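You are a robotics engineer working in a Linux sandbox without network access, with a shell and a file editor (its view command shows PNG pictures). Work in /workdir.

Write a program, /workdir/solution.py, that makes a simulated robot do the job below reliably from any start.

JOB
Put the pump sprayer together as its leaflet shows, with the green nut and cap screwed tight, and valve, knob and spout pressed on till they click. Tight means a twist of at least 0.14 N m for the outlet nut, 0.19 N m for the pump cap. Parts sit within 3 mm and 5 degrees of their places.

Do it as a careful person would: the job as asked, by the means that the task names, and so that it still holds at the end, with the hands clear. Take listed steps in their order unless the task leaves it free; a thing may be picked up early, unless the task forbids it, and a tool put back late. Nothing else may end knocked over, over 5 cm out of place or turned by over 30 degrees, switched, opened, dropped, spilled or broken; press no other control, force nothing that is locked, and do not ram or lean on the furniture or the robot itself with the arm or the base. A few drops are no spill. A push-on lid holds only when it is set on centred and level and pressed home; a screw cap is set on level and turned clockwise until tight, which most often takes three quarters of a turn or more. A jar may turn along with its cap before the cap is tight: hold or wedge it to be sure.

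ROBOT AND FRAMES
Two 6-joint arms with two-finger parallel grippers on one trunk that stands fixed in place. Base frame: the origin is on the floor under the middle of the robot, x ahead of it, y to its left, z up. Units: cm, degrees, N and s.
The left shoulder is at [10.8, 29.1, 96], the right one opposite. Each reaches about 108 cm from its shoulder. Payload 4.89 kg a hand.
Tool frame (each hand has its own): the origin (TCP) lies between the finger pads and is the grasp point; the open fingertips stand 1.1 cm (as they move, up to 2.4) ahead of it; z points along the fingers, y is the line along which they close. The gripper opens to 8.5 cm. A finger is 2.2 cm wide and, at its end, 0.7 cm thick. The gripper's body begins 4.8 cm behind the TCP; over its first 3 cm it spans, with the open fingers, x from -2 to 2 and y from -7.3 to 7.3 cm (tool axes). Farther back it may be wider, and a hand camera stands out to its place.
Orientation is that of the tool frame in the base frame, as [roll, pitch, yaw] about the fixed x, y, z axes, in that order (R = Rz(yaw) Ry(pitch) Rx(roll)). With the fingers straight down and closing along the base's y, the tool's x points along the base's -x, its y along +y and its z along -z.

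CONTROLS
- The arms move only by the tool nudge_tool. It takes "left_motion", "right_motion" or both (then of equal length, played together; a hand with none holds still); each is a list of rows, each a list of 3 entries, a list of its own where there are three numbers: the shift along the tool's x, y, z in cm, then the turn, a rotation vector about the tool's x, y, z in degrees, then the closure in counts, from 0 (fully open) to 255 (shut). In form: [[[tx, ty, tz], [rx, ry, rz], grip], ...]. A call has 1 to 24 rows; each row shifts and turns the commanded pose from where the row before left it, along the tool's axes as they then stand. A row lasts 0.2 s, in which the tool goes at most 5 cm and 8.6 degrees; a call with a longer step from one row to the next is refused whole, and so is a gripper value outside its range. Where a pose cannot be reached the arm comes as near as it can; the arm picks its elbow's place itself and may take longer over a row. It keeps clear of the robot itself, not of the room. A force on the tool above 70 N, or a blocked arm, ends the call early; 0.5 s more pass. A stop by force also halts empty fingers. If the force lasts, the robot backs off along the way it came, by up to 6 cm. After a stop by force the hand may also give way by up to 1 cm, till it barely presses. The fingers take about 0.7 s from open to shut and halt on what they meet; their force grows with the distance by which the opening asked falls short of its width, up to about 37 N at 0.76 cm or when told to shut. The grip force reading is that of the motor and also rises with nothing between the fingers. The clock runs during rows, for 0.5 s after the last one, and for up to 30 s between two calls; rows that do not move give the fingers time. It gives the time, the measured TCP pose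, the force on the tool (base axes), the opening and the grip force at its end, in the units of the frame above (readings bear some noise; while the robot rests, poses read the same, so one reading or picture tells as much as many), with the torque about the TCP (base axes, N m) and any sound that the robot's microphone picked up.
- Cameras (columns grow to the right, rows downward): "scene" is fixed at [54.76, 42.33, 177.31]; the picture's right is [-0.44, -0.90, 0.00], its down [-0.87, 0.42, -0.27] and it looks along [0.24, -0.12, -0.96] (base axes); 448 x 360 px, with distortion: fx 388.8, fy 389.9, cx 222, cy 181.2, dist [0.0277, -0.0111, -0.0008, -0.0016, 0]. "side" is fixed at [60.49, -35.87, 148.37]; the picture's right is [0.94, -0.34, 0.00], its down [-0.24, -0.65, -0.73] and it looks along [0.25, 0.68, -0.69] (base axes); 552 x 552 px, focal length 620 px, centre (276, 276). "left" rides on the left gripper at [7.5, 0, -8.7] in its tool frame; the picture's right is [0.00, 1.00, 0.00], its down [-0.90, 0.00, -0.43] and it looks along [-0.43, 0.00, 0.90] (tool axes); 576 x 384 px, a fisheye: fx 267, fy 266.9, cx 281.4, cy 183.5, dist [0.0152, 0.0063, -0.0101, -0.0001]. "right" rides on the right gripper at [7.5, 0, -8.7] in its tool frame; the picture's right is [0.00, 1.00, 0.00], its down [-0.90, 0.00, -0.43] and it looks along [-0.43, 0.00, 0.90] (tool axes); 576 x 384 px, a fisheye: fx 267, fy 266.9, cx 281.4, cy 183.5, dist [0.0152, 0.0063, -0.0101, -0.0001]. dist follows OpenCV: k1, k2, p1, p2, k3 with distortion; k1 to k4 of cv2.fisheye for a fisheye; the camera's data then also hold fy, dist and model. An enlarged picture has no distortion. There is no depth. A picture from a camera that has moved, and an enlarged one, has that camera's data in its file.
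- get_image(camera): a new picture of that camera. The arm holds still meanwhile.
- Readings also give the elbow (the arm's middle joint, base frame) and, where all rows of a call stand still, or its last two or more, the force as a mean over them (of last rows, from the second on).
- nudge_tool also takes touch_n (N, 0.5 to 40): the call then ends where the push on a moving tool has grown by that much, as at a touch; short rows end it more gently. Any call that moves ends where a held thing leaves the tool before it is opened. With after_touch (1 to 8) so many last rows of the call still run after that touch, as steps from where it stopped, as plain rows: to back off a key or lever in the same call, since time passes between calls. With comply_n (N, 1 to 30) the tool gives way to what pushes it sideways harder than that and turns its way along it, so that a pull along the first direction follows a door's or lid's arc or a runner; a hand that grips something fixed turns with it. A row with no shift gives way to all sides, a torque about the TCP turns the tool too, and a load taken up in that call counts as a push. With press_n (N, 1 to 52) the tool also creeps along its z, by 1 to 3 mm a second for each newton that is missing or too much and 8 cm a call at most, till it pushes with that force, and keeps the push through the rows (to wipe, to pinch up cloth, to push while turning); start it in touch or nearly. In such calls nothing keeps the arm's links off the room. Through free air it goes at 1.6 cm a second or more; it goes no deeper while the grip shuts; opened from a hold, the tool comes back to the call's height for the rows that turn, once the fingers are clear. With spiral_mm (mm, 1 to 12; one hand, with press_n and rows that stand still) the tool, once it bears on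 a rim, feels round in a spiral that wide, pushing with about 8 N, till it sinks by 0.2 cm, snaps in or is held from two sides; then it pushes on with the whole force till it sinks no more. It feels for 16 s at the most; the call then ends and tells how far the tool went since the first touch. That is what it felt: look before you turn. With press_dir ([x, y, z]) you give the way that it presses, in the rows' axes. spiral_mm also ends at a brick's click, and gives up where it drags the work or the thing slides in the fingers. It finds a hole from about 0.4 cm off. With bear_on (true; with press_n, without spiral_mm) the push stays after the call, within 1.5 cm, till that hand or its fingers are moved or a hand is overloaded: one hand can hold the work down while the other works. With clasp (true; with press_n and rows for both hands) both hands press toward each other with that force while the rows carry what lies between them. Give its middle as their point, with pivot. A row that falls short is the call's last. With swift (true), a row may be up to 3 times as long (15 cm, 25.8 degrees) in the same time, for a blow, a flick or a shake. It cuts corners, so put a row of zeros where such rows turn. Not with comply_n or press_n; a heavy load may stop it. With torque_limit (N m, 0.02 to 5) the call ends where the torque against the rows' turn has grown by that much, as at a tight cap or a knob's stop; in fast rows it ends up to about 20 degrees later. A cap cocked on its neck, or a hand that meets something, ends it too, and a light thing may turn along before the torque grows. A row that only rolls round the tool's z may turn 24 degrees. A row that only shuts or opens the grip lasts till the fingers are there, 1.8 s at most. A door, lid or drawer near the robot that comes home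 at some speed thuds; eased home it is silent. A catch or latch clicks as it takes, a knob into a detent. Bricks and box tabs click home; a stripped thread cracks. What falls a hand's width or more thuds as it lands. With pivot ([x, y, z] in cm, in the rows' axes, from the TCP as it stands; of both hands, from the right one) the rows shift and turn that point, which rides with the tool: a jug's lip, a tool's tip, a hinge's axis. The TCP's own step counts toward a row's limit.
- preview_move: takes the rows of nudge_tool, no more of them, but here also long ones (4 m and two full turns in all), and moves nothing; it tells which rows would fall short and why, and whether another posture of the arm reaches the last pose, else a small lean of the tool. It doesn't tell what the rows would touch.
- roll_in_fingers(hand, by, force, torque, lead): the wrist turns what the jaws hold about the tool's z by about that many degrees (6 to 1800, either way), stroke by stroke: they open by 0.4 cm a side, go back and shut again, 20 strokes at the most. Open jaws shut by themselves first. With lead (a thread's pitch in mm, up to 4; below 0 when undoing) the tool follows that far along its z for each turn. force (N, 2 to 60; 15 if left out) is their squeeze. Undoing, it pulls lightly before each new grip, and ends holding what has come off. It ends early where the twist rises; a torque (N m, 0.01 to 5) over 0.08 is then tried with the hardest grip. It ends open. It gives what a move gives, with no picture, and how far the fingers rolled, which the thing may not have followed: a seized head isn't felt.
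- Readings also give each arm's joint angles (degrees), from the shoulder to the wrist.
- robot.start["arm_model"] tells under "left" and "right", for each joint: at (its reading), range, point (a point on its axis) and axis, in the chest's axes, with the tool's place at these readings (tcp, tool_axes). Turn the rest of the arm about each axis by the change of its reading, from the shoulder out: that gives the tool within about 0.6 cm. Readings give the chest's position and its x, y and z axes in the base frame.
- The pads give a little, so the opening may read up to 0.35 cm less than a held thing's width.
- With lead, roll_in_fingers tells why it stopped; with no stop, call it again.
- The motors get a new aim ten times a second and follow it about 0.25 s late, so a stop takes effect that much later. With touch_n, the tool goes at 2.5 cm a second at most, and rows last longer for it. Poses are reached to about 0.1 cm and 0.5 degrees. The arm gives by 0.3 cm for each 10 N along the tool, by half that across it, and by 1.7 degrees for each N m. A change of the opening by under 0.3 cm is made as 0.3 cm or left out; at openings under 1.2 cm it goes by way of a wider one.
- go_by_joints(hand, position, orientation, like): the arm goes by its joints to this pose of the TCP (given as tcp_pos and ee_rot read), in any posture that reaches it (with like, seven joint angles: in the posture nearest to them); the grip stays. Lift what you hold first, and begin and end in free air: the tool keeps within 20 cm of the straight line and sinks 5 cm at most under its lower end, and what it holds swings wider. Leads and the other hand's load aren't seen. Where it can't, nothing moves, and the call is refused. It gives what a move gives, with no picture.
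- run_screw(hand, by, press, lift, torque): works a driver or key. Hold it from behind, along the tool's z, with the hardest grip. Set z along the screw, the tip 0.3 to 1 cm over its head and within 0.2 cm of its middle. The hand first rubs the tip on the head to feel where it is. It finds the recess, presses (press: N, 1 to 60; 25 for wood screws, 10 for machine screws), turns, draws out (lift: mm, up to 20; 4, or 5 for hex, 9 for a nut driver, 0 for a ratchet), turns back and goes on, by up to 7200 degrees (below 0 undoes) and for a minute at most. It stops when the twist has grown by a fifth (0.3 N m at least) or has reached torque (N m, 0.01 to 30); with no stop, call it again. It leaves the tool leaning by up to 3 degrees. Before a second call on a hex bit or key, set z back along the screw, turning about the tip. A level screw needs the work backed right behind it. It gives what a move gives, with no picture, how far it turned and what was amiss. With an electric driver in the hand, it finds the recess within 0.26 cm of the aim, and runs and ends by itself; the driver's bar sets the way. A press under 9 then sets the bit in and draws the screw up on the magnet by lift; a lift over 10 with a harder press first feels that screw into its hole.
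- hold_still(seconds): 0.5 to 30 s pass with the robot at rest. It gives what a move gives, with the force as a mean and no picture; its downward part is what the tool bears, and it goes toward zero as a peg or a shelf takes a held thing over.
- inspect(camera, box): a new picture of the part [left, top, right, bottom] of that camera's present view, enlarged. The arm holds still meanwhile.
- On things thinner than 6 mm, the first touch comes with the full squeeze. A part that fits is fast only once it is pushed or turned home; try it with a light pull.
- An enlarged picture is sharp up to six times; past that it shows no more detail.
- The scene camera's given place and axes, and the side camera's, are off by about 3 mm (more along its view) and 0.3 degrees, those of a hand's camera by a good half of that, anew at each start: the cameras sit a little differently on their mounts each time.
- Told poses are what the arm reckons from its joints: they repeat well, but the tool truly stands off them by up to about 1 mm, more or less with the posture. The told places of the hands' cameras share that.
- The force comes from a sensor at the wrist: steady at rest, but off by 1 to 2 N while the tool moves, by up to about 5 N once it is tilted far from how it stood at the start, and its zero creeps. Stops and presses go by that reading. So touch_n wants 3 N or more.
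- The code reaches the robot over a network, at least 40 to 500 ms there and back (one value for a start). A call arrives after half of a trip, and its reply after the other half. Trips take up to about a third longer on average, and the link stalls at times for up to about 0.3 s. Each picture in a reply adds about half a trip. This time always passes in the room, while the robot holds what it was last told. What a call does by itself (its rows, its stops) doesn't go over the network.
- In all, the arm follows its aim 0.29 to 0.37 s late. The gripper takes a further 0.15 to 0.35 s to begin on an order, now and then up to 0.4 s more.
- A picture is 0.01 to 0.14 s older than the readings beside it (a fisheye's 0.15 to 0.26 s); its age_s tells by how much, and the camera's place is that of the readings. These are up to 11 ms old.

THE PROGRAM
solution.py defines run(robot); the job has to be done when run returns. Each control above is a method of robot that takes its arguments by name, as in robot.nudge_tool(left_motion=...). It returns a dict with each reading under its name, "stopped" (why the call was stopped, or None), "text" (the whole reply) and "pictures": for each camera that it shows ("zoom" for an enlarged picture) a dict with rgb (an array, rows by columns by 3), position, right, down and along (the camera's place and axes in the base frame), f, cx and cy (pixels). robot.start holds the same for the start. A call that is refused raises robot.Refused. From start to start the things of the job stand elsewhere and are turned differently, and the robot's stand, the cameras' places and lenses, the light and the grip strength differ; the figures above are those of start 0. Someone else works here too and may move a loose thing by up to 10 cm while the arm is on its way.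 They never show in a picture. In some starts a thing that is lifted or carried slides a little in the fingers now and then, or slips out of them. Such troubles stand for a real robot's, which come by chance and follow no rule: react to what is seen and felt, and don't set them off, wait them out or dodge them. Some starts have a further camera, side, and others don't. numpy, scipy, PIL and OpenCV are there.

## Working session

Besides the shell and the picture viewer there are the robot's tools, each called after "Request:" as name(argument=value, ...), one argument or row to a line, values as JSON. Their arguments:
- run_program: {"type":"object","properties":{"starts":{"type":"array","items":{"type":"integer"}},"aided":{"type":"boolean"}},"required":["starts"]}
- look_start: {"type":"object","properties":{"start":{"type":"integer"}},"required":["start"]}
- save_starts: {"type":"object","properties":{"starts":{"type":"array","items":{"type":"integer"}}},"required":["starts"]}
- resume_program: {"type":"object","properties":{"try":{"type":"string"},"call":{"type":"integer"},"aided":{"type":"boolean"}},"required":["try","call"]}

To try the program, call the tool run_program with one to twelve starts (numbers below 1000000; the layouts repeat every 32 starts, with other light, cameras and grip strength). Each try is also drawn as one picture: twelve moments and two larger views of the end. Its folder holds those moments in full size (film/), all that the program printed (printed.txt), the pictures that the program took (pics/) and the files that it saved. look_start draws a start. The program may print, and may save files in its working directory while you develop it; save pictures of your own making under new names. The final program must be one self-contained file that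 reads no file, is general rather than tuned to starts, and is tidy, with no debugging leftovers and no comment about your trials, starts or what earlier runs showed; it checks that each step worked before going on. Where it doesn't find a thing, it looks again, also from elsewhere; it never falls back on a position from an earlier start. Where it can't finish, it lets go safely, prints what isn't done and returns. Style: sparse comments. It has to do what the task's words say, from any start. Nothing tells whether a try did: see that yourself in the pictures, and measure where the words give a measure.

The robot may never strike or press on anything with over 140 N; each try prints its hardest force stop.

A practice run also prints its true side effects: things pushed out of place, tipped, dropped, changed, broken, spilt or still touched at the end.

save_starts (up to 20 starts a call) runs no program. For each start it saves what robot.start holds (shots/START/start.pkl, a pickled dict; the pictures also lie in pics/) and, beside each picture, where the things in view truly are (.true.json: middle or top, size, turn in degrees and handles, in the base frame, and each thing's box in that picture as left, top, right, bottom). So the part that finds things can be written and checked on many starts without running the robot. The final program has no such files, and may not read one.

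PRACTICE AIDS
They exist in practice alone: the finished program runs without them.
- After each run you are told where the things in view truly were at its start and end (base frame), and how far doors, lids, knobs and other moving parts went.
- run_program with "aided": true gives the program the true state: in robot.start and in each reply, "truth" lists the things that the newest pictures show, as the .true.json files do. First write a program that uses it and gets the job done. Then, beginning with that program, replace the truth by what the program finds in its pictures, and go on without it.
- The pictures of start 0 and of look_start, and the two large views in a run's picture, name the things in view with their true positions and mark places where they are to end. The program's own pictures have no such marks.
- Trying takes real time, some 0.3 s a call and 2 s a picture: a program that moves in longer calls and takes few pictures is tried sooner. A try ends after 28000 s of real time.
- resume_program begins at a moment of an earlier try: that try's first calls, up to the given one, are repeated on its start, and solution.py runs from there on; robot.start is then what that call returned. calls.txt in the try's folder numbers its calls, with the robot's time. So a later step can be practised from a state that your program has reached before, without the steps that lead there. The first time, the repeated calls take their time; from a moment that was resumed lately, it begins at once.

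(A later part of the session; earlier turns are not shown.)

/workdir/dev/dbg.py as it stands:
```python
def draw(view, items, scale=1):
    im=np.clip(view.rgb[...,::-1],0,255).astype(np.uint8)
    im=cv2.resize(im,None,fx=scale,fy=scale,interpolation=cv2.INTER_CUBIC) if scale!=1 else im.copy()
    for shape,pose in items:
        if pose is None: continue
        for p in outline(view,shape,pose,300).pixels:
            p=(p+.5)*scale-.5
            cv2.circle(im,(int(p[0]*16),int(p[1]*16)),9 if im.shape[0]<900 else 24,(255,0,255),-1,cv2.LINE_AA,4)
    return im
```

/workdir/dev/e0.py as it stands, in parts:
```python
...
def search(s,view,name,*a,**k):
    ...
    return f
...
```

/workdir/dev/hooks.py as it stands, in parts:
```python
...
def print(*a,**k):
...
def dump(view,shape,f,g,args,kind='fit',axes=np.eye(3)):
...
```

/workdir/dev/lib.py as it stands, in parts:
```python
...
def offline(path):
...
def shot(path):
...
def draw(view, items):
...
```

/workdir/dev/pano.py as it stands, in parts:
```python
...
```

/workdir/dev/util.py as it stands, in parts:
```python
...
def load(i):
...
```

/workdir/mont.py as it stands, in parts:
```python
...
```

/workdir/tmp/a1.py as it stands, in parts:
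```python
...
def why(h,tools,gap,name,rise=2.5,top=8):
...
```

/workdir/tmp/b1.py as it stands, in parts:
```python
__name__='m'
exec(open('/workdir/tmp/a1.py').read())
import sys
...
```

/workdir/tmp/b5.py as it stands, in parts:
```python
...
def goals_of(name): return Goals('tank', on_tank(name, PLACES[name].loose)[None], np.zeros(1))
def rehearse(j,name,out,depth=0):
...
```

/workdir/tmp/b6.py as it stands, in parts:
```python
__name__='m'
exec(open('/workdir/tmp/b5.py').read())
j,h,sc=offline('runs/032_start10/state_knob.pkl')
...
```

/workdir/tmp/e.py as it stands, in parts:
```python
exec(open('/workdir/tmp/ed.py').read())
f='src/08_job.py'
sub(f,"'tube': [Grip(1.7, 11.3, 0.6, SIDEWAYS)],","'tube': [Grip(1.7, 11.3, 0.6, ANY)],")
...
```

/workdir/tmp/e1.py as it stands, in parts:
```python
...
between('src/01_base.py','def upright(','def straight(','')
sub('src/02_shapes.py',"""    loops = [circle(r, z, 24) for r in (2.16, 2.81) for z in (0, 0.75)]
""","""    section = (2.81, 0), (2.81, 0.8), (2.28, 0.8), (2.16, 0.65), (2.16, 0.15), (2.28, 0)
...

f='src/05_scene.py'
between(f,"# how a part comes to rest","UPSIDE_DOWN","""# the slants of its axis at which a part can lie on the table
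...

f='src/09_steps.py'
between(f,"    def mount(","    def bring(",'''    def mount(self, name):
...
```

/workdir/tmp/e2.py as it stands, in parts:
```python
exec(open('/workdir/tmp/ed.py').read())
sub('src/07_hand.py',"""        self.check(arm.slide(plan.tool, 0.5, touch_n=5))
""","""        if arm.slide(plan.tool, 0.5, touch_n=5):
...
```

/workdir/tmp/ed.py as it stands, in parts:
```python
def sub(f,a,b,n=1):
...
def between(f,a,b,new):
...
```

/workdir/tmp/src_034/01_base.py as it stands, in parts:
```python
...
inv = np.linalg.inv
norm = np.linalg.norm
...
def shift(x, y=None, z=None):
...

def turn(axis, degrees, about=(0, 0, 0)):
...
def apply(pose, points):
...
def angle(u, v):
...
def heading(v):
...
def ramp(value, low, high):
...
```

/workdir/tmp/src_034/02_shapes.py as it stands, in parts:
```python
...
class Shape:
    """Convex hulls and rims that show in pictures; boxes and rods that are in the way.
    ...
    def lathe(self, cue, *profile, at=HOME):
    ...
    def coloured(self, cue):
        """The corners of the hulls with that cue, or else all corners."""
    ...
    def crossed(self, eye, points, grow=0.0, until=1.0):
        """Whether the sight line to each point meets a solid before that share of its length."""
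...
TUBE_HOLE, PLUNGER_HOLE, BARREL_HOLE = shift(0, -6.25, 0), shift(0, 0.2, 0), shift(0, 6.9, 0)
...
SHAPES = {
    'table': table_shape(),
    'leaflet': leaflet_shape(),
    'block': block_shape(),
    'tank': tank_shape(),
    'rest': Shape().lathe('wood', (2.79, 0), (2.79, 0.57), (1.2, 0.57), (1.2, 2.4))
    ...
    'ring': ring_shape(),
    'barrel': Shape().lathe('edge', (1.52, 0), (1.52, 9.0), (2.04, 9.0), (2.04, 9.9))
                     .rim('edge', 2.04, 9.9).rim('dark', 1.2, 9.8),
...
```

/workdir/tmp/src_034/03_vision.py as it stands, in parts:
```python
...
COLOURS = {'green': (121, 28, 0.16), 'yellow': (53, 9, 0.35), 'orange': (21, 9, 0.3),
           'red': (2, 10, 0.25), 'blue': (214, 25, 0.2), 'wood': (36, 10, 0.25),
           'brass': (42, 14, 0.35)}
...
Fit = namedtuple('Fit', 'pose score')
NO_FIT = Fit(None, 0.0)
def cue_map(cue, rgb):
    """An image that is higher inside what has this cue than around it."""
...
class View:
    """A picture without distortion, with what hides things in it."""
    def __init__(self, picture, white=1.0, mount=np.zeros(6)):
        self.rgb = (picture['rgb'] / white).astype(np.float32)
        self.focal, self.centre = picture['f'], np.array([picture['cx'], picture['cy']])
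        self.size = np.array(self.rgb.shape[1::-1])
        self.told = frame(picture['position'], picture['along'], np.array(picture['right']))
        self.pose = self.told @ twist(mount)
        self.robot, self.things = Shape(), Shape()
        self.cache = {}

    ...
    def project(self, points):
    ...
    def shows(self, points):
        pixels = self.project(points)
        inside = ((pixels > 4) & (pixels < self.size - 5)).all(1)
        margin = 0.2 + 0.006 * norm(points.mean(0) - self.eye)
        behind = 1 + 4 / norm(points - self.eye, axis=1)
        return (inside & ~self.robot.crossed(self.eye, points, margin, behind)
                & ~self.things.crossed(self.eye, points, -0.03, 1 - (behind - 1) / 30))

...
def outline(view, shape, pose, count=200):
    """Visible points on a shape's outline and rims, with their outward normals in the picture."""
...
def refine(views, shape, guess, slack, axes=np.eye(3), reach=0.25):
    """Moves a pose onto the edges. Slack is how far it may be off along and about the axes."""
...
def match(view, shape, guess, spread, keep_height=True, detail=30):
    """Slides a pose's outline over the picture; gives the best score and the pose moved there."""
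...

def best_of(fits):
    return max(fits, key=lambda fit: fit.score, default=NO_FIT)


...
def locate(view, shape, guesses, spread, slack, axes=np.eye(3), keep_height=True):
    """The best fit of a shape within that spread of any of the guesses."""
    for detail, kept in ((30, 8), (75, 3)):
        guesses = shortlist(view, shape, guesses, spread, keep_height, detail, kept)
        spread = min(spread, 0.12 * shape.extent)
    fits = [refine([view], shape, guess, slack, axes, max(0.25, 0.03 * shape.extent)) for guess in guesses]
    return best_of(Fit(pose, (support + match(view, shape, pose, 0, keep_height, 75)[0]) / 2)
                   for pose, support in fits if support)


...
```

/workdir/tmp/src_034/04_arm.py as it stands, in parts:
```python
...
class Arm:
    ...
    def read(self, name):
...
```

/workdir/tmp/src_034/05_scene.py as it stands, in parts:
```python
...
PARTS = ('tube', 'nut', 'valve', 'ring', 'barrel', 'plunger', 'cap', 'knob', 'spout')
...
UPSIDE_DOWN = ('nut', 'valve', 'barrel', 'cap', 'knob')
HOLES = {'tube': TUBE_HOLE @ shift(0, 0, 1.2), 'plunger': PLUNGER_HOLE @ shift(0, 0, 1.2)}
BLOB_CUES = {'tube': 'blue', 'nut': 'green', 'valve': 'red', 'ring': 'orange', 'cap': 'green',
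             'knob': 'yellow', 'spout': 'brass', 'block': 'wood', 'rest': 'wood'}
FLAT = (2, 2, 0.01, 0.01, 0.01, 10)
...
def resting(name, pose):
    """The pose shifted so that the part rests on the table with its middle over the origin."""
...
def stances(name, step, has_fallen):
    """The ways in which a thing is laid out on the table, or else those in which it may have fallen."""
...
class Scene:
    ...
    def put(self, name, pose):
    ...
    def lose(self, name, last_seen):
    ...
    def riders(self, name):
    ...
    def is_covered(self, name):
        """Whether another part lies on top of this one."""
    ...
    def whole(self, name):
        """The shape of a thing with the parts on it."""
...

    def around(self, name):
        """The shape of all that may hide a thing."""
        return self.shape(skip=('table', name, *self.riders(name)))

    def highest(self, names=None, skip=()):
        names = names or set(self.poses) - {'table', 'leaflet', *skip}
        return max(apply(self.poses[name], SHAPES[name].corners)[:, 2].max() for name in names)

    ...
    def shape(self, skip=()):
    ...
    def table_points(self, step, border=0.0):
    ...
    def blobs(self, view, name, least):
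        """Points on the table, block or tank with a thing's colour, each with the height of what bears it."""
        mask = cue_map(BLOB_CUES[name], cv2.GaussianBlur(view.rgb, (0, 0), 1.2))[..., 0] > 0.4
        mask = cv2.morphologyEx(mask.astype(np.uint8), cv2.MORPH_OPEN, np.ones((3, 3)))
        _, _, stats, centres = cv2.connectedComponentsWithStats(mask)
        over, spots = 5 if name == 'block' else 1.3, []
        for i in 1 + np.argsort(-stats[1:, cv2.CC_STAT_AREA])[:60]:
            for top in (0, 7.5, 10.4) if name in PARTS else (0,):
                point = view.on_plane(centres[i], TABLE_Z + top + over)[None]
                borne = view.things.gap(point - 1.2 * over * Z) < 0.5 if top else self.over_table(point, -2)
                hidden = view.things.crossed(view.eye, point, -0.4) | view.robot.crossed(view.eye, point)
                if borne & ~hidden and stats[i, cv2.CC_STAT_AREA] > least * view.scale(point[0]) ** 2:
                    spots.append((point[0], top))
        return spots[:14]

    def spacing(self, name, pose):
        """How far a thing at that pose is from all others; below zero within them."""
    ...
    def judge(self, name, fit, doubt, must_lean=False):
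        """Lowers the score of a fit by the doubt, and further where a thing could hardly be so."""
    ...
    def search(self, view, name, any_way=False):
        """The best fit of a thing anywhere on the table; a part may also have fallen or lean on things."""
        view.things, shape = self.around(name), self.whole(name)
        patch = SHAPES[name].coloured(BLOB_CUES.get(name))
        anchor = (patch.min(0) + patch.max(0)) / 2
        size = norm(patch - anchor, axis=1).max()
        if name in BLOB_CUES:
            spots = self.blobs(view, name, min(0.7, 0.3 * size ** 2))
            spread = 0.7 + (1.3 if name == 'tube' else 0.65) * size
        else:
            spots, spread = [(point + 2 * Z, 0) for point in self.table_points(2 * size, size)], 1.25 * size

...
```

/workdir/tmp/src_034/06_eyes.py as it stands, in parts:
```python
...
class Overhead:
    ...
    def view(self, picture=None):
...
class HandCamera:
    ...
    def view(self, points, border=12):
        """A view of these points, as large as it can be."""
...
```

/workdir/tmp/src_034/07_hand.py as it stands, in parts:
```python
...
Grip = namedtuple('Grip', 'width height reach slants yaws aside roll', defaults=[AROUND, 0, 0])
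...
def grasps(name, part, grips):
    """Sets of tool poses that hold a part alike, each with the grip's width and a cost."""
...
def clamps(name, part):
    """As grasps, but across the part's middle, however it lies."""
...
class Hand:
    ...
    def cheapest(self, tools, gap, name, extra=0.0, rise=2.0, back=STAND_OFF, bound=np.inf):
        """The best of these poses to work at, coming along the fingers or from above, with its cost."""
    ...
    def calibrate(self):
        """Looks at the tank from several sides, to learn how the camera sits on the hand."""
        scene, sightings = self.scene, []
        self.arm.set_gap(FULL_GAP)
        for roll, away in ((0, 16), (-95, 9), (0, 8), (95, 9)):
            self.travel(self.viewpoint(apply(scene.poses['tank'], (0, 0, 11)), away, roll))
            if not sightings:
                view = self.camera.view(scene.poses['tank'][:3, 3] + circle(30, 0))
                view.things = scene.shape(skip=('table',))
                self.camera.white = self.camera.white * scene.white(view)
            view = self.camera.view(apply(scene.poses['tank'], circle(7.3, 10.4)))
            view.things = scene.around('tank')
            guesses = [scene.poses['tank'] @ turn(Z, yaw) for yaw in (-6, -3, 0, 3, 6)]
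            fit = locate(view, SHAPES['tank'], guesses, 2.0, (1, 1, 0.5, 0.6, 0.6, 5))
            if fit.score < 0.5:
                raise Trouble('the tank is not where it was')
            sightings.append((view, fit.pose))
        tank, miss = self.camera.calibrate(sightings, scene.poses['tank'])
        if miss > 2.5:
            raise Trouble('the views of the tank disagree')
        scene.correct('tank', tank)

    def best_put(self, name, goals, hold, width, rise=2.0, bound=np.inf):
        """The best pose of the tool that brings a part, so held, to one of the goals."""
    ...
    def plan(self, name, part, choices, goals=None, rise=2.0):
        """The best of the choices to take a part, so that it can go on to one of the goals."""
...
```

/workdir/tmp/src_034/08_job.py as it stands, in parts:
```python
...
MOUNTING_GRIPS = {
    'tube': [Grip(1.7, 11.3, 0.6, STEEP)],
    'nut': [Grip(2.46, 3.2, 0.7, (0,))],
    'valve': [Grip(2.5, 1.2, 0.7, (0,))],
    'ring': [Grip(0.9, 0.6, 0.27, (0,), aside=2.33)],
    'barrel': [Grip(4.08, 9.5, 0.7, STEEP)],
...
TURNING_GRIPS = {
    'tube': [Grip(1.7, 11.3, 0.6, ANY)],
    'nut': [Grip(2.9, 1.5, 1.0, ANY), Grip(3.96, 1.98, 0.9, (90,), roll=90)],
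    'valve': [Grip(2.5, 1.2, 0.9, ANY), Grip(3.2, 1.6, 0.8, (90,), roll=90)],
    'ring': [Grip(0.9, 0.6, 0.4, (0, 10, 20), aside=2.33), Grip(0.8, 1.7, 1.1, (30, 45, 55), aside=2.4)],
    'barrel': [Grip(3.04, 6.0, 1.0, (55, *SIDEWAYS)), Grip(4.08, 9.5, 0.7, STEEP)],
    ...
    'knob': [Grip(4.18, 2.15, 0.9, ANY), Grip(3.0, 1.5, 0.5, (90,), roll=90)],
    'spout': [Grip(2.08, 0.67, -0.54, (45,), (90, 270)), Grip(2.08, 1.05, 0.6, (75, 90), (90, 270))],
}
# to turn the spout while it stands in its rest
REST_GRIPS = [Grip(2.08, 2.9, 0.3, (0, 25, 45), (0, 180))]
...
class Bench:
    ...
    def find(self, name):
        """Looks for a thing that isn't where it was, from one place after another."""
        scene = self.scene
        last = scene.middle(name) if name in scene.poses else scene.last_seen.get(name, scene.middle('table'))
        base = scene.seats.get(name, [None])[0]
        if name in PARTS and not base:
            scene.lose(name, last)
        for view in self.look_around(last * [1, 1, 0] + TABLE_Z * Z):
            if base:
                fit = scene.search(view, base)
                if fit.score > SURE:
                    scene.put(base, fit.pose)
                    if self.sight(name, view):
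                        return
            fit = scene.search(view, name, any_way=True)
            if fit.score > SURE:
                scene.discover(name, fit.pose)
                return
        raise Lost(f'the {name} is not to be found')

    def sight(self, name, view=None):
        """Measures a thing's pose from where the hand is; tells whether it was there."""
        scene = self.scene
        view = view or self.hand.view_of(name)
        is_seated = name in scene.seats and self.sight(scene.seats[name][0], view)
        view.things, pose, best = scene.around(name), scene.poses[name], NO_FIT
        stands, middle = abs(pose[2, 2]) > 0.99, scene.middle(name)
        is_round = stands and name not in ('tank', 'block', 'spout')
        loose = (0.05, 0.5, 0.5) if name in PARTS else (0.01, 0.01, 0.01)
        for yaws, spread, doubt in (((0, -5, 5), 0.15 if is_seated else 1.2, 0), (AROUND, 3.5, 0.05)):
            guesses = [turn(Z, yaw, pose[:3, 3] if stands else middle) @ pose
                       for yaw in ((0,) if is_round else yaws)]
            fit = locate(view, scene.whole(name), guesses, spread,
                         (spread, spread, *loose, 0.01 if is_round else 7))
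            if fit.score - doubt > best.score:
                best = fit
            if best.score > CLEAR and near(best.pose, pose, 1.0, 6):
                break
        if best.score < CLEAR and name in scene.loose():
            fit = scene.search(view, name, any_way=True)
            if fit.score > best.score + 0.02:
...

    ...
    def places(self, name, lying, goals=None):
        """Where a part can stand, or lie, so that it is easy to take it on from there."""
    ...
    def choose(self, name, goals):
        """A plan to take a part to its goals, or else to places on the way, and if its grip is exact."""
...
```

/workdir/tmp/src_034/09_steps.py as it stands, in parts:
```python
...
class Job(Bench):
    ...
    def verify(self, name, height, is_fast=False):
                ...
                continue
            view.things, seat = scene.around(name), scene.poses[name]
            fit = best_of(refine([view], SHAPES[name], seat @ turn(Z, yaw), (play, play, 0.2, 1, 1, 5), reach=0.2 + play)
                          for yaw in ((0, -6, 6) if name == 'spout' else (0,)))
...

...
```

View /workdir/tmp/m.png

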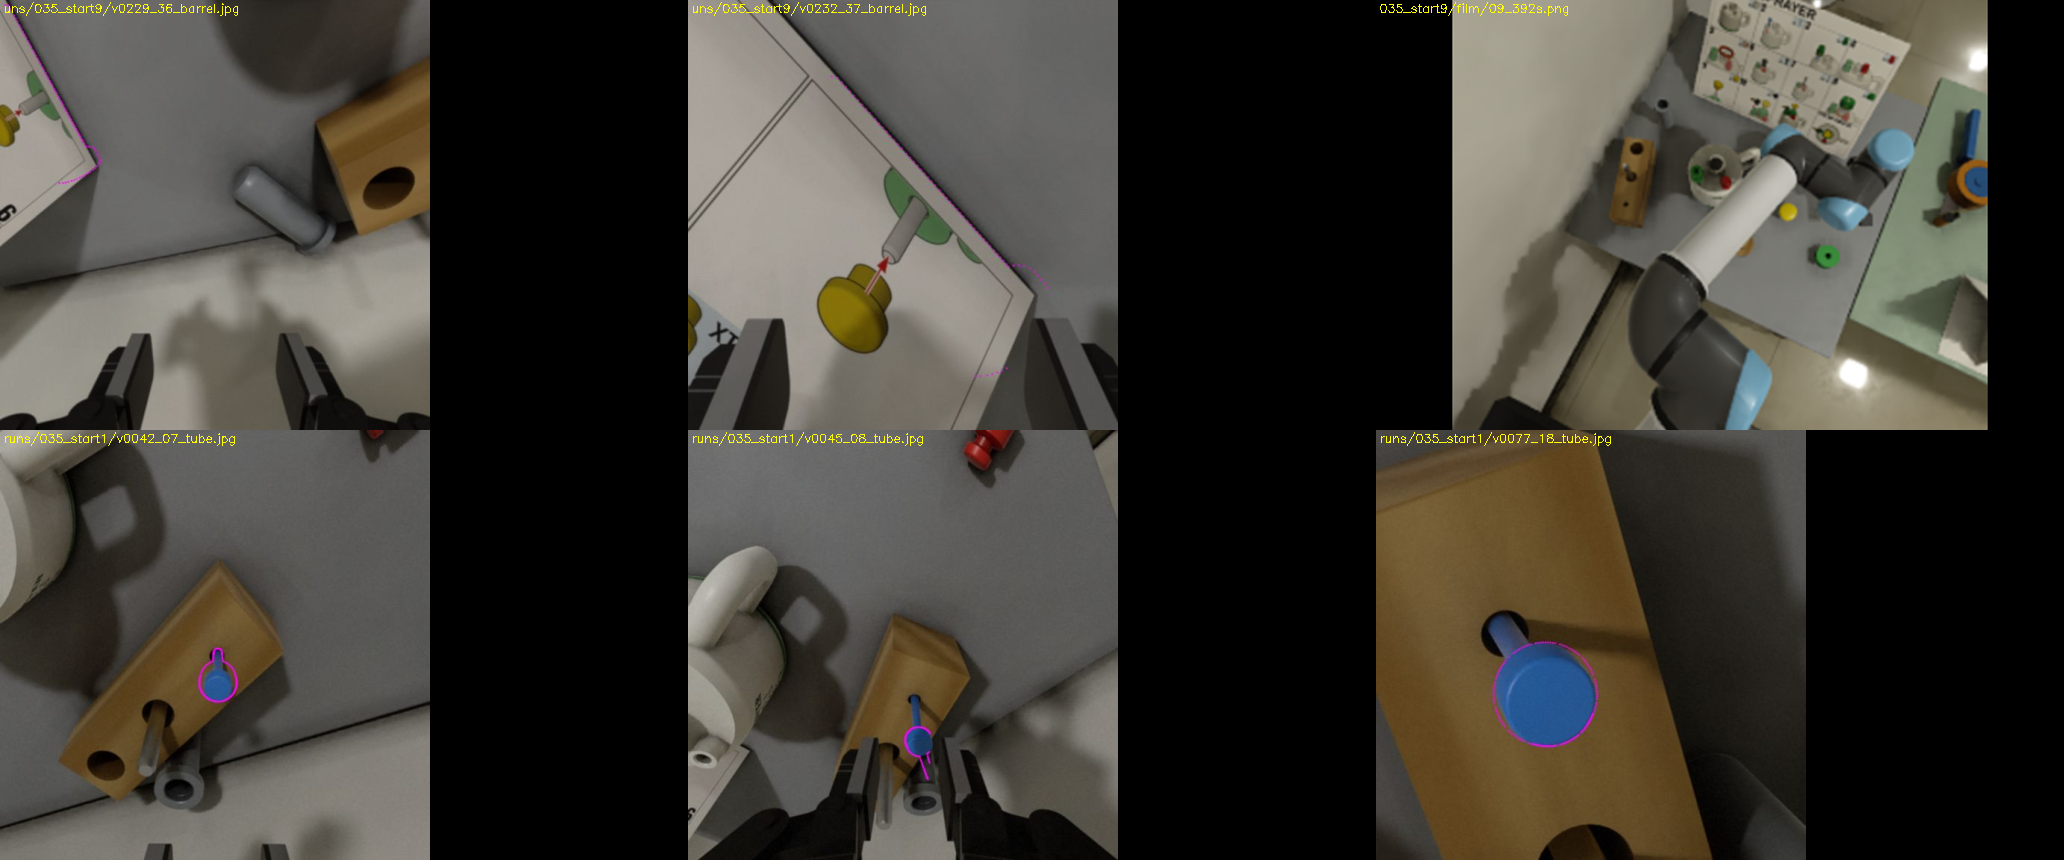

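```bash
cd /workdir && cat tmp/ed.py tmp/b3.py dev/lib.py tmp/b5.py
```

```text
def sub(f,a,b,n=1):
    f='/workdir/'+f; s=open(f).read(); assert s.count(a)>=1,(f,a); open(f,'w').write(s.replace(a,b) if n==0 else s.replace(a,b,n))
def between(f,a,b,new):
    f='/workdir/'+f; s=open(f).read(); i=s.index(a); j=s.index(b,i+1) if b else len(s); open(f,'w').write(s[:i]+new+s[j:])
exec(open('/workdir/dev/lib.py').read())
import time
ims=[]
for arg in sys.argv[2:]:
    run,tag=arg.split(':'); path=glob.glob(f'runs/{run}/v{tag}*.pkl')[0]; n=int(os.path.basename(path)[1:5])
    sts=sorted((pickle.load(open(f,'rb'))['n'],f) for f in glob.glob(f'runs/{run}/state_*.pkl'))
    j,h,sc=offline([f for k,f in sts if k<=n][-1])
    v,name,shape,args,pose=shot(path); t=time.time()
    f=sc.search(v,name,True)
    print(arg,name,'%.2f'%f.score,*(() if f.pose is None else (apply(f.pose,SHAPES[name].middle),'tilt %.0f'%angle(f.pose[:3,2],Z),'x_z %.2f'%f.pose[2,0])),'%.0fs'%(time.time()-t),flush=True)
    ims.append(draw(v,[(SHAPES[name],f.pose)]))
mont(ims,sys.argv[1],5,300)
import glob,sys,pickle,json,os,time
sys.path[:0]=['/workdir','/workdir/dev']
for f in sorted(glob.glob('/workdir/src/*.py'))+['/workdir/dev/dbg.py']: exec(compile(open(f).read(),f,'exec'))
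from mont import mont
from util import load
np.set_printoptions(precision=2,suppress=True,linewidth=160)
def offline(path):
    st=pickle.load(open(path,'rb'))
    class RB: pass
    rb=RB(); rb.start=dict(st['start'],pictures={k:dict(f=f,cx=cx,cy=cy,rgb=np.zeros(sh,np.uint8)) for k,(f,cx,cy,sh) in st['lens'].items()})
    for s,(aim,c,*_) in zip(('left','right'),st['arms']):
        rb.start.update({s+'_tcp_pos':aim[:3,3],s+'_ee_rot':Rotation.from_matrix(aim[:3,:3]).as_euler('xyz',degrees=True),s+'_finger_gap':8.5*(1-c/255)})
    j=Job(rb); j.scene.__dict__.update(st['scene'])
    for a,v in zip(j.arms,st['arms']): a.first_heading=v[2]
    j.hand=h=Hand(rb,j.arms[st['side']=='right'],j.scene); h.held,h.hold,h.width=st['held']
    return j,h,j.scene
def unflat(d):
    s=Shape(); s.__dict__.update(d); s.members=[(unflat(m),a) for m,a in d['members']]; return s
def shot(path):
    d,name,shape,*args,pose=pickle.load(open(path,'rb'))
    v=View.__new__(View); v.__dict__.update(d); v.rgb=cv2.imdecode(d['rgb'],1).astype(np.float32); v.robot,v.things=unflat(d['robot']),unflat(d['things'])
    return v,name,unflat(shape),args,pose
def draw(view, items):
    im=np.clip(view.rgb[...,::-1],0,255).astype(np.uint8).copy()
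    for shape,pose in items:
        if pose is None: continue
        for p in outline(view,shape,pose,160).pixels:
            cv2.circle(im,(int(p[0]*16),int(p[1]*16)),9,(255,0,255),-1,cv2.LINE_AA,4)
    return im
exec(open('/workdir/dev/lib.py').read())
def goals_of(name): return Goals('tank', on_tank(name, PLACES[name].loose)[None], np.zeros(1))
def rehearse(j,name,out,depth=0):
    h,sc=j.hand,j.scene; goals=goals_of(name) if not depth else None
    for k in range(6):
        t=time.time(); plan,places,exact=j.choose(name,goals)
        other=goals and plan.cost>CLUMSY and j.blocker(name,goals,plan.cost)
        if other: out.append('[%s:'%other); rehearse(j,other,out,1); out.append(']'); continue
        if plan.tool is None: out.append('FAIL'); return
        kind='mount' if places is goals else places.base[:4]+('^' if places.poses[0][2,2]>.9 else '_')
        out.append('%s%s %.1f'%(kind,'' if exact else ' CLAMP',plan.cost)+(' (%.0fs)'%(time.time()-t) if time.time()-t>4 else ''))
        hold=inv(plan.tool)@sc.poses[name]; h.arm.aim=plan.tool
        put=h.best_put(name,places,hold,plan.width); pose=put.tool@hold; h.arm.aim=put.tool; sc.seats.pop(name,None)
        if places is goals: sc.seat(name,'tank',on_tank(name,PLACES[name].home)); return
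        if places.base=='rest': sc.seat(name,'rest',standing(0,0,heading((inv(sc.poses['rest'])@pose)[:3,0]),1.0))
        else: sc.put(name,shift(0,0,-.3)@pose)
        if depth: return
    out.append('LOOP')
if __name__=='__main__':
  for path in sys.argv[1:]:
    j,h,sc=offline(path); res=[]
    for name in PARTS:
        if name in sc.riders('tank'): continue
        out=[]; rehearse(j,name,out); res.append(name+': '+' '.join(out))
    print(path[5:16],' | '.join(res),flush=True)
```

```bash
cd /workdir && grep -n "around(" src/*.py dev/*.py && python3 - <<'E'
exec(open('tmp/ed.py').read())
sub('src/03_vision.py',"self.robot, self.things = Shape(), Shape()\n","self.robot, self.things, self.margin = Shape(), Shape(), -0.03\n")
sub('src/03_vision.py',"self.things.crossed(self.eye, points, -0.03, 1 - (behind - 1) / 30))","self.things.crossed(self.eye, points, self.margin, 1 - (behind - 1) / 30))")
between('src/05_scene.py',"    def around(self, name):","    def highest(",'''    def screen(self, view, name):
        """Tells a view what may hide a thing; a loose part can't borrow the edges of other things."""
        view.things = self.shape(skip=('table', name, *self.riders(name)))
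        view.margin = 0.25 if name in PARTS and name not in self.seats else -0.03

''')
sub('src/05_scene.py',"        view.things, shape = self.around(name), self.whole(name)\n        patch = SHAPES[name].coloured(BLOB_CUES.get(name))","        self.screen(view, name)\n        shape, patch = self.whole(name), SHAPES[name].coloured(BLOB_CUES.get(name))")
sub('src/05_scene.py',"""        mask = cue_map(BLOB_CUES[name], cv2.GaussianBlur(view.rgb, (0, 0), 1.2))[..., 0] > 0.4
        mask = cv2.morphologyEx(mask.astype(np.uint8), cv2.MORPH_OPEN, np.ones((3, 3)))
""","""        own = BLOB_CUES[name]
        mask = (cue_map(own, cv2.GaussianBlur(view.rgb, (0, 0), 1.2))[..., 0] > 0.4).astype(np.uint8)
        for cue, points in view.things.hulls:
            if cue in COLOURS and abs(COLOURS[cue][0] - COLOURS[own][0]) < 8:
                pixels = np.clip(view.project(points), -4000, 4000).astype(np.int32)
                cv2.fillConvexPoly(mask, cv2.convexHull(pixels), 0)
        mask = cv2.morphologyEx(mask, cv2.MORPH_OPEN, np.ones((3, 3)))
""")
sub('src/07_hand.py',"view.things = scene.around('tank')","scene.screen(view, 'tank')")
sub('src/08_job.py',"        view.things, pose, best = scene.around(name), scene.poses[name], NO_FIT\n","        scene.screen(view, name)\n        pose, best = scene.poses[name], NO_FIT\n")
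sub('src/09_steps.py',"            view.things, seat = scene.around(name), scene.poses[name]\n","            scene.screen(view, name)\n            seat = scene.poses[name]\n")
sub('dev/lib.py',"v=View.__new__(View); ","v=View.__new__(View); v.margin=-.03; ")
E
python3 tmp/b3.py tmp/m.png 035_start9:0229_36 035_start9:0232_37 035_start11:0491_88 035_start11:0494_89 035_start11:0504_90 035_start11:0507_91 035_start11:0516_94 035_start11:0522_96
```

```text
src/05_scene.py:105:    def around(self, name):
src/05_scene.py:205:        view.things, shape = self.around(name), self.whole(name)
src/07_hand.py:207:            view.things = scene.around('tank')
src/08_job.py:80:    def look_around(self, last):
src/08_job.py:97:        for view in self.look_around(last * [1, 1, 0] + TABLE_Z * Z):
src/08_job.py:115:        view.things, pose, best = scene.around(name), scene.poses[name], NO_FIT
src/09_steps.py:203:            view.things, seat = scene.around(name), scene.poses[name]
035_start9:0229_36 barrel 0.63 [98.63 46.48 73.8 ] tilt 87 x_z -1.00 7s
035_start9:0232_37 barrel 0.53 [98.72 46.2  73.8 ] tilt 87 x_z -1.00 5s
035_start11:0491_88 spout 0.59 [62.47 31.15 73.86] tilt 175 x_z 0.08 27s
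035_start11:0494_89 spout 0.61 [63.03 30.99 74.41] tilt 159 x_z -0.27 17s
035_start11:0504_90 spout 0.69 [62.25 31.08 74.16] tilt 158 x_z 0.00 33s
035_start11:0507_91 spout 0.60 [62.82 31.24 74.47] tilt 165 x_z -0.12 16s
035_start11:0516_94 spout 0.00 0s
035_start11:0522_96 spout 0.00 0s
```

View /workdir/tmp/m.png

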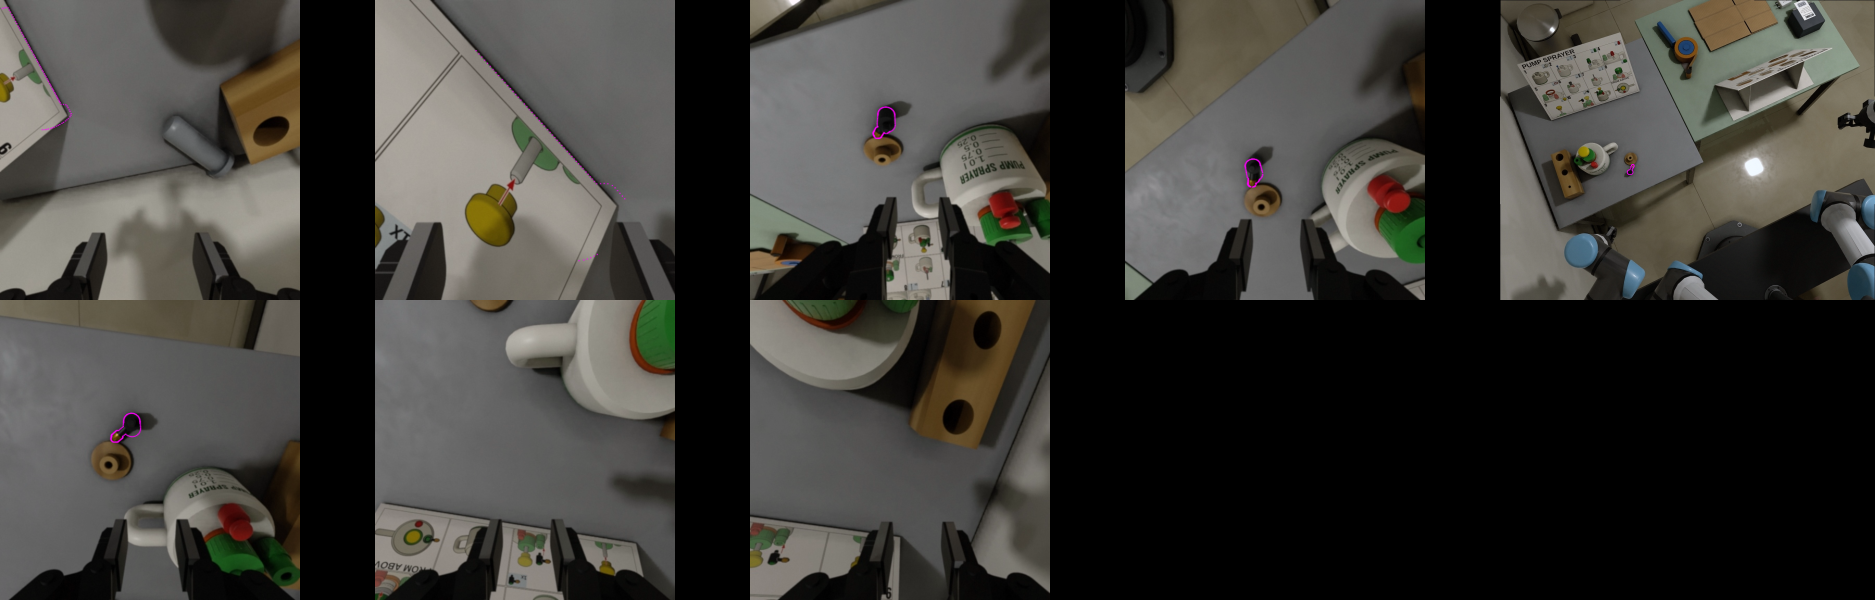

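```bash
cd /workdir && cat > tmp/c1.py <<'E'
exec(open('/workdir/dev/lib.py').read())
j,h,sc=offline('runs/035_start9/state_ring.pkl')
v,name,shape,args,pose=shot('runs/035_start9/v0229_36_barrel.pkl')
sc.screen(v,name)
g=[shift(82.6,59.4,0)@p for p in stances(name,5,True)]
f=locate(v,SHAPES[name],g,1.5,FLAT); print(f.score,apply(f.pose,SHAPES[name].middle),f.pose[:3,2],sc.judge(name,f,0).score,sc.spacing(name,f.pose),apply(inv(sc.poses['table']),apply(f.pose,SHAPES[name].middle)))
print(refine([v],SHAPES[name],f.pose,FLAT).score,match(v,SHAPES[name],f.pose,0,True,75)[0],match(v,SHAPES[name],f.pose,0,True,30)[0])
im=draw(v,[(SHAPES[name],f.pose)])
size=SHAPES[name].extent
for p in sc.table_points(2*size,size):
    if norm(p[:2]-[82.6,59.4])<12:
        r=locate(v,SHAPES[name],[shift(p[0],p[1],0)@q for q in stances(name,15,True)],1.25*size,FLAT); print(p,r.score,None if r.pose is None else apply(r.pose,SHAPES[name].middle))
cv2.imwrite('tmp/m.png',cv2.resize(im,None,fx=2,fy=2))
E
python3 tmp/c1.py
```

```text
0.6461461635596336 [82.55 59.48 73.8 ] [-0.64  0.77  0.06] 0.6461461635596336 2.3631052745157306 [-3.12 29.51  1.8 ]
0.6541097468303397 0.63817716 0.74321586
[80.04 58.6  72.  ] 0.5421193446944135 [82.09 60.21 73.8 ]
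[91.3  58.64 72.  ] 0.40972002747531583 [87.32 64.14 73.8 ]
```

View /workdir/tmp/m.png

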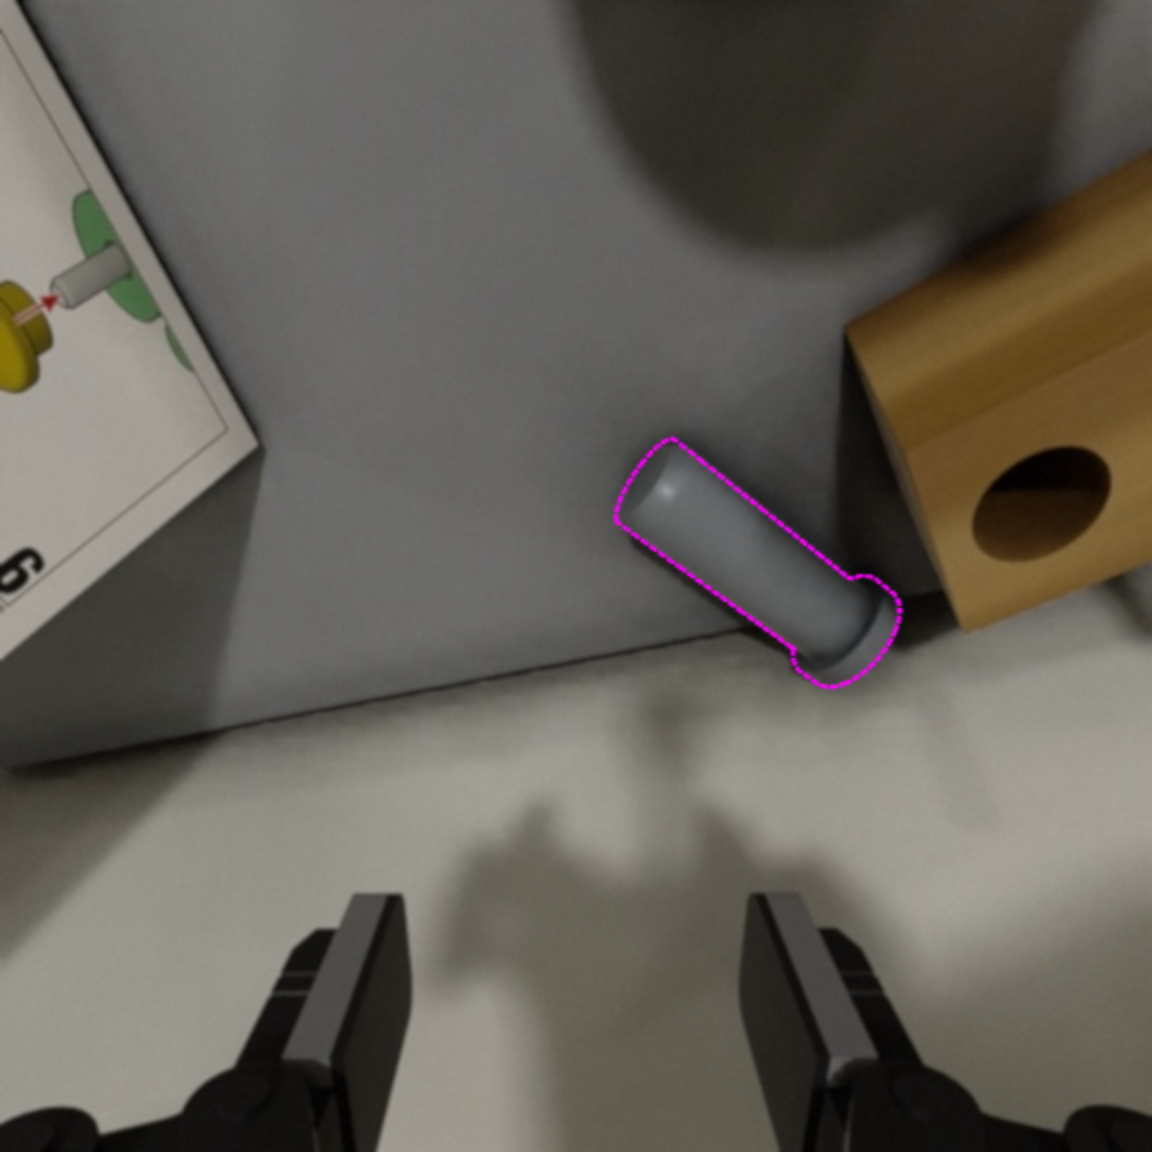

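```bash
cd /workdir && python3 - <<'E'
exec(open('tmp/ed.py').read())
sub('src/02_shapes.py',"lathe('edge', (1.52, 0), (1.52, 9.0),","lathe('edge', (1.2, 0), (1.52, 0.4), (1.52, 9.0),")
sub('src/03_vision.py',"""    return best_of(Fit(pose, (support + match(view, shape, pose, 0, keep_height, 75)[0]) / 2)
                   for pose, support in fits if support)
""","""    return best_of(Fit(pose, (support + match(view, shape, pose, 0, keep_height, 75)[0]) / 2
                       * all_round(view, shape, pose)) for pose, support in fits if support)
""")
sub('src/03_vision.py',"def best_of(fits):",'''def all_round(view, shape, pose):
    """A factor that is low where only one side of an outline shows, as any edge would fit that."""
    normals = outline(view, shape, pose, 60).normals
    return 1 - 0.4 * ramp(norm(normals.sum(0)) / max(len(normals), 1), 0.45, 0.8)


def best_of(fits):''')
sub('src/05_scene.py',"HOLES = {'tube': TUBE_HOLE @ shift(0, 0, 1.2), 'plunger': PLUNGER_HOLE @ shift(0, 0, 1.2)}\n",
"""HOLES = {'tube': TUBE_HOLE @ shift(0, 0, 1.2), 'plunger': PLUNGER_HOLE @ shift(0, 0, 1.2)}
HOLDERS = {'spout': ('rest', shift(0, 0, 1.0)), **{name: ('block', hole) for name, hole in HOLES.items()}}
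""")
sub('src/08_job.py',"""        base = scene.seats.get(name, [None])[0]
        if name in PARTS and not base:
            scene.lose(name, last)
""","""        if name in PARTS and name not in scene.seats:
            scene.lose(name, last)
            holder, seat = HOLDERS.get(name, (None, None))
            if holder in scene.poses and norm(((scene.poses[holder] @ seat)[:3, 3] - last)[:2]) < 5:
                scene.seat(name, holder, seat)
        base = scene.seats.get(name, [None])[0]
""")
sub('src/08_job.py',"""    'spout': [Grip(2.08, 0.67, -0.54, (45,), (90, 270)), Grip(2.08, 1.05, 0.6, (75, 90), (90, 270))],
""","""    'spout': [Grip(2.08, 0.67, -0.54, (45,), (90, 270)),
              Grip(2.08, 1.05, 0.6, (75, 90, 120, 135, 145), (90, 270))],
""")
E
python3 tmp/b3.py tmp/m.png 035_start9:0229_36 035_start9:0232_37 035_start11:0491_88; python3 tmp/c1.py; cat tmp/b2.py
```

```text
035_start9:0229_36 barrel 0.63 [82.55 59.47 73.8 ] tilt 87 x_z -1.00 4s
035_start9:0232_37 barrel 0.37 [94.41 43.17 76.49] tilt 54 x_z -0.81 6s
035_start11:0491_88 spout 0.59 [62.47 31.15 73.86] tilt 175 x_z 0.08 27s
0.5454139814203274 [82.09 60.06 73.8 ] [-0.64  0.77  0.06] 0.5454139814203274 2.6997916435841867 [-3.57 30.09  1.8 ]
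0.4877732909685774 0.60306054 0.73188186
[80.04 58.6  72.  ] 0.5446530087312246 [82.16 60.13 73.8 ]
[91.3  58.64 72.  ] 0.42124239914798717 [87.43 64.14 73.8 ]
exec(open('/workdir/dev/lib.py').read()); exec(open('/workdir/dev/pano.py').read())
import time
THINGS = ('tank', 'block', 'rest', 'cap', 'knob', 'ring', 'nut', 'valve', 'barrel', 'spout')
ims=[]
for i in map(int,sys.argv[1].split(',')):
    p,T,rob=pano(i); v=View(p); v.robot=rob; sc=Scene(); t=time.time()
    ok=sc.find_table(v); w=sc.white(v); v=View(p,w); v.robot=rob; out=[]
    for n in THINGS:
        t0=time.time(); f=sc.search(v,n,n=='spout')
        if f.score>SURE: sc.discover(n,f.pose)
        out.append('%s %.2f %s'%(n[:3],f.score,versus(n,f.pose,T))+(' %.0fs'%(time.time()-t0) if time.time()-t0>4 else ''))
    print(i,' | '.join(out),flush=True)
```

```bash
cd /workdir && cat > tmp/c2.py <<'E'
__name__='m'
exec(open('/workdir/tmp/b5.py').read())
j,h,sc=offline('runs/035_start9/state_ring.pkl')
sc.put('barrel',shift(82.55,59.47,0)@resting('barrel',turn(Z,heading([-.64,.77]))@turn(Y,86.7)))
out=[]; rehearse(j,'barrel',out); print(out)
j,h,sc=offline('runs/035_start11/state_knob.pkl')
v,name,shape,args,pose=shot('runs/035_start11/v0491_88_spout.pkl')
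f=sc.search(v,name,True); sc.put('spout',f.pose)
out=[]; rehearse(j,'spout',out); print(out)
E
python3 tmp/c2.py; python3 tmp/b2.py 0,3,7,12,15
```

```text
['FAIL']
['FAIL']
0 tan 0.79 0.5/0 5s | blo 0.72 nt | res 0.81 nt | cap 0.87 0.6/0 | kno 0.89 0.6/0 | rin 0.55 0.5/0 | nut 0.85 0.7/1 | val 0.77 0.5/14 | bar 0.94 0.4/0 | spo 0.67 0.5/0 6s
3 tan 0.81 0.3/0 4s | blo 0.75 nt | res 0.84 0.2/0 | cap 0.87 0.2/0 | kno 0.90 0.2/0 | rin 0.77 0.3/0 | nut 0.75 0.3/0 | val 0.82 0.2/1 | bar 0.80 0.3/0 | spo 0.68 0.3/0
7 tan 0.77 0.3/1 6s | blo 0.67 0.3/-0 | res 0.80 nt | cap 0.87 0.4/0 | kno 0.86 0.4/0 | rin 0.67 0.4/0 | nut 0.82 0.4/8 | val 0.71 0.4/14 | bar 0.77 0.3/0 | spo 0.66 0.4/0 7s
12 tan 0.77 0.2/-1 5s | blo 0.69 0.2/0 | res 0.79 nt | cap 0.88 0.2/0 | kno 0.83 0.2/0 | rin 0.61 0.2/0 | nut 0.75 0.3/8 | val 0.85 0.1/14 | bar 0.74 0.2/0 | spo 0.61 0.3/8 41s
15 tan 0.78 0.5/0 5s | blo 0.77 0.6/-0 | res 0.82 0.5/0 | cap 0.88 0.5/0 | kno 0.86 0.4/0 | rin 0.62 0.5/0 | nut 0.87 0.4/1 | val 0.76 0.5/0 | bar 0.83 0.6/0 | spo 0.61 0.4/24 39s
```

```bash
cd /workdir && cat tmp/a1.py | head -30; cat > tmp/c2.py <<'E'
__name__='m'
exec(open('/workdir/tmp/b5.py').read())
def diag(j,name):
    h,sc=j.hand,j.scene; part=sc.poses[name]
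    for tag,ch in (('turn',grasps(name,part,TURNING_GRIPS[name])),('mount',grasps(name,part,MOUNTING_GRIPS[name])),('clamp',clamps(name,part))):
        p=h.plan(name,part,ch); print(name,tag,p.cost,None if p.tool is None else (p.tool[:3,2],p.tool[:3,1]))
j,h,sc=offline('runs/035_start9/state_ring.pkl')
sc.put('barrel',shift(82.55,59.47,0)@resting('barrel',turn(Z,heading([-.64,.77]))@turn(Y,86.7)))
diag(j,'barrel'); pickle.dump(sc.poses['barrel'],open('tmp/barrel9.pkl','wb'))
j,h,sc=offline('runs/035_start11/state_knob.pkl')
v,name,shape,args,pose=shot('runs/035_start11/v0491_88_spout.pkl')
f=sc.search(v,name,True); sc.put('spout',f.pose); pickle.dump(f.pose,open('tmp/spout11.pkl','wb'))
diag(j,'spout')
E
python3 tmp/c2.py
```

```text
exec(open('/workdir/dev/lib.py').read())
def why(h,tools,gap,name,rise=2.5,top=8):
    sc=h.scene; out=[]
    for t in tools:
        worst=[]
        for lab,st in (('at',t),('back',t@shift(0,0,-STAND_OFF)),('up',shift(0,0,rise)@t)):
            f,p=(apply(st,q) for q in hand_points(round(gap,1))); b,r=h.arm.balls(st)
            for o in sc.poses:
                if o==name: continue
                g=lambda pts:SHAPES[o].gap(apply(inv(sc.poses[o]),pts))
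                if o!='table': worst.append((g(f).min()-.1,lab,o,'finger'))
                worst.append((g(p).min()-.5,lab,o,'palm')); worst.append(((g(b[0])-r).min()-.8,lab,o,'arm%d'%(g(b[0])-r).argmin()))
        w=sorted(worst)[0]; out.append((round(w[0],1),*w[1:],'tilt %.0f az %.0f roll %.0f'%(angle(t[:3,2],-Z),heading(t[:3,2]),h.arm.posture(t).roll[0]),'strain %.1f'%h.arm.strain(t)[0]))
    for o in sorted(out,reverse=True)[:top]: print('  ',*o)
if __name__=='__main__':
  for path,name in (('runs/030_start1/state_ring.pkl','barrel'),('runs/030_start2/state_nut.pkl','valve')):
    j,h,sc=offline(path); print(name,sc.middle(name),apply(inv(sc.poses['table']),sc.middle(name)),apply(inv(sc.poses['leaflet']),sc.middle(name)))
    for g in MOUNTING_GRIPS[name]+TURNING_GRIPS[name]:
        tools=np.concatenate([h.pick_costs(name,sc.poses[name],g,s)[0] for s in {*g.slants,*np.negative(g.slants)}])
        print(g[:4],len(tools)); why(h,tools,g.width+LEEWAY,name,top=6)
barrel turn inf None
barrel mount inf None
barrel clamp inf None
spout turn 3.011570908517752 (array([ 0.45,  0.39, -0.8 ]), array([-0.74,  0.67, -0.08]))
spout mount inf None
spout clamp 10.261420123209358 (array([ 0., -0., -1.]), array([0.5 , 0.87, 0.  ]))
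```

```bash
cd /workdir && cat > tmp/c2.py <<'E'
__name__='m'
exec(open('/workdir/tmp/b5.py').read()); exec(open('/workdir/tmp/a1.py').read())
j,h,sc=offline('runs/035_start9/state_ring.pkl')
sc.put('barrel',pickle.load(open('tmp/barrel9.pkl','rb'))); name='barrel'
for t,w,c in grasps(name,sc.poses[name],TURNING_GRIPS[name]):
    if len(t): print(w,c,len(t)); why(h,t,w+1,name,top=1)
j,h,sc=offline('runs/035_start11/state_knob.pkl'); name='spout'
sc.put('spout',pickle.load(open('tmp/spout11.pkl','rb')))
pl=j.places(name,True,None); print(len(pl.poses),pl.costs.min())
for t,w,c in grasps(name,sc.poses[name],TURNING_GRIPS[name]):
    if len(t):
        p=h.cheapest(t,w+1,name); print(c,p.cost,angle(t[0][:3,2],-sc.poses[name][:3,2]), h.best_put(name,pl,inv(t[0])@sc.poses[name],w).cost)
print(j.choose(name,goals_of(name))[0].cost, sc.is_covered(name))
E
python3 tmp/c2.py
```

```text
3.04 0.65 7
   -19.3 at table arm8 tilt 42 az -50 roll 86 strain 0.1
3.04 0.0 7
   -19.3 at table arm8 tilt 42 az -50 roll -94 strain 0.1
3.04 0.0 7
   -17.3 back table arm8 tilt 35 az -28 roll -96 strain 0.1
3.04 0.15 7
   -17.3 back table arm8 tilt 35 az -28 roll 84 strain 0.1
3.04 0.0 7
   -15.7 back table arm8 tilt 30 az -24 roll -98 strain 0.1
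3.04 0.0 7
   -15.7 back table arm8 tilt 30 az -24 roll 82 strain 0.0
3.04 0.0 7
   -11.1 up table arm8 tilt 19 az 0 roll 78 strain 0.0
3.04 0.0 7
   -11.1 up table arm8 tilt 19 az 0 roll -102 strain 0.2
3.04 0.0 7
   -7.1 up table arm8 tilt 15 az 52 roll -108 strain 0.2
3.04 0.0 7
   -7.1 up table arm8 tilt 15 az 52 roll 72 strain 0.0
3.04 0.0 7
   -3.2 up table arm8 tilt 24 az 91 roll 66 strain 0.0
3.04 0.0 7
   -3.2 up table arm8 tilt 24 az 91 roll -114 strain 0.3
3.04 0.0 7
   -2.1 up table arm8 tilt 34 az 122 roll -121 strain 0.3
3.04 0.0 7
   -2.1 up table arm8 tilt 34 az 122 roll 59 strain 0.0
3.04 0.0 7
   -1.1 up table arm8 tilt 49 az 134 roll 52 strain 0.5
3.04 0.65 7
   -1.1 up table arm8 tilt 49 az 134 roll -128 strain 1.0
4.08 2.0 7
   -19.0 at table arm12 tilt 58 az -59 roll 94 strain 0.7
4.08 1.0 7
   -19.0 at table arm12 tilt 58 az -59 roll -86 strain 0.6
4.08 2.0 7
   -18.8 back table arm6 tilt 53 az -61 roll 92 strain 0.4
4.08 1.0 7
   -18.8 back table arm6 tilt 53 az -61 roll -88 strain 0.4
4.08 1.9 7
   -19.2 back table arm3 tilt 48 az -37 roll 93 strain 0.2
4.08 1.0 7
   -19.2 back table arm3 tilt 48 az -37 roll -87 strain 0.2
4.08 1.65 7
   -19.2 back table arm7 tilt 42 az -45 roll 90 strain 0.1
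4.08 1.0 7
   -19.2 back table arm7 tilt 42 az -45 roll -90 strain 0.1
4.08 1.4 7
   -19.2 back table arm3 tilt 37 az -50 roll 88 strain 0.1
4.08 1.0 7
   -19.2 back table arm3 tilt 37 az -50 roll -92 strain 0.1
100 2.165045389549811
1.0 1.0068198268790904 134.99999999999997 inf
1.0 inf 134.99999999999997 inf
1.65 inf 135.0 inf
1.65 1.1569306644119643 135.0 inf
2.0 inf 145.0 inf
2.0 1.1096019815317968 145.0 inf
1.0 0.9520583387733876 144.99999999999997 inf
1.0 inf 144.99999999999997 inf
inf False
```

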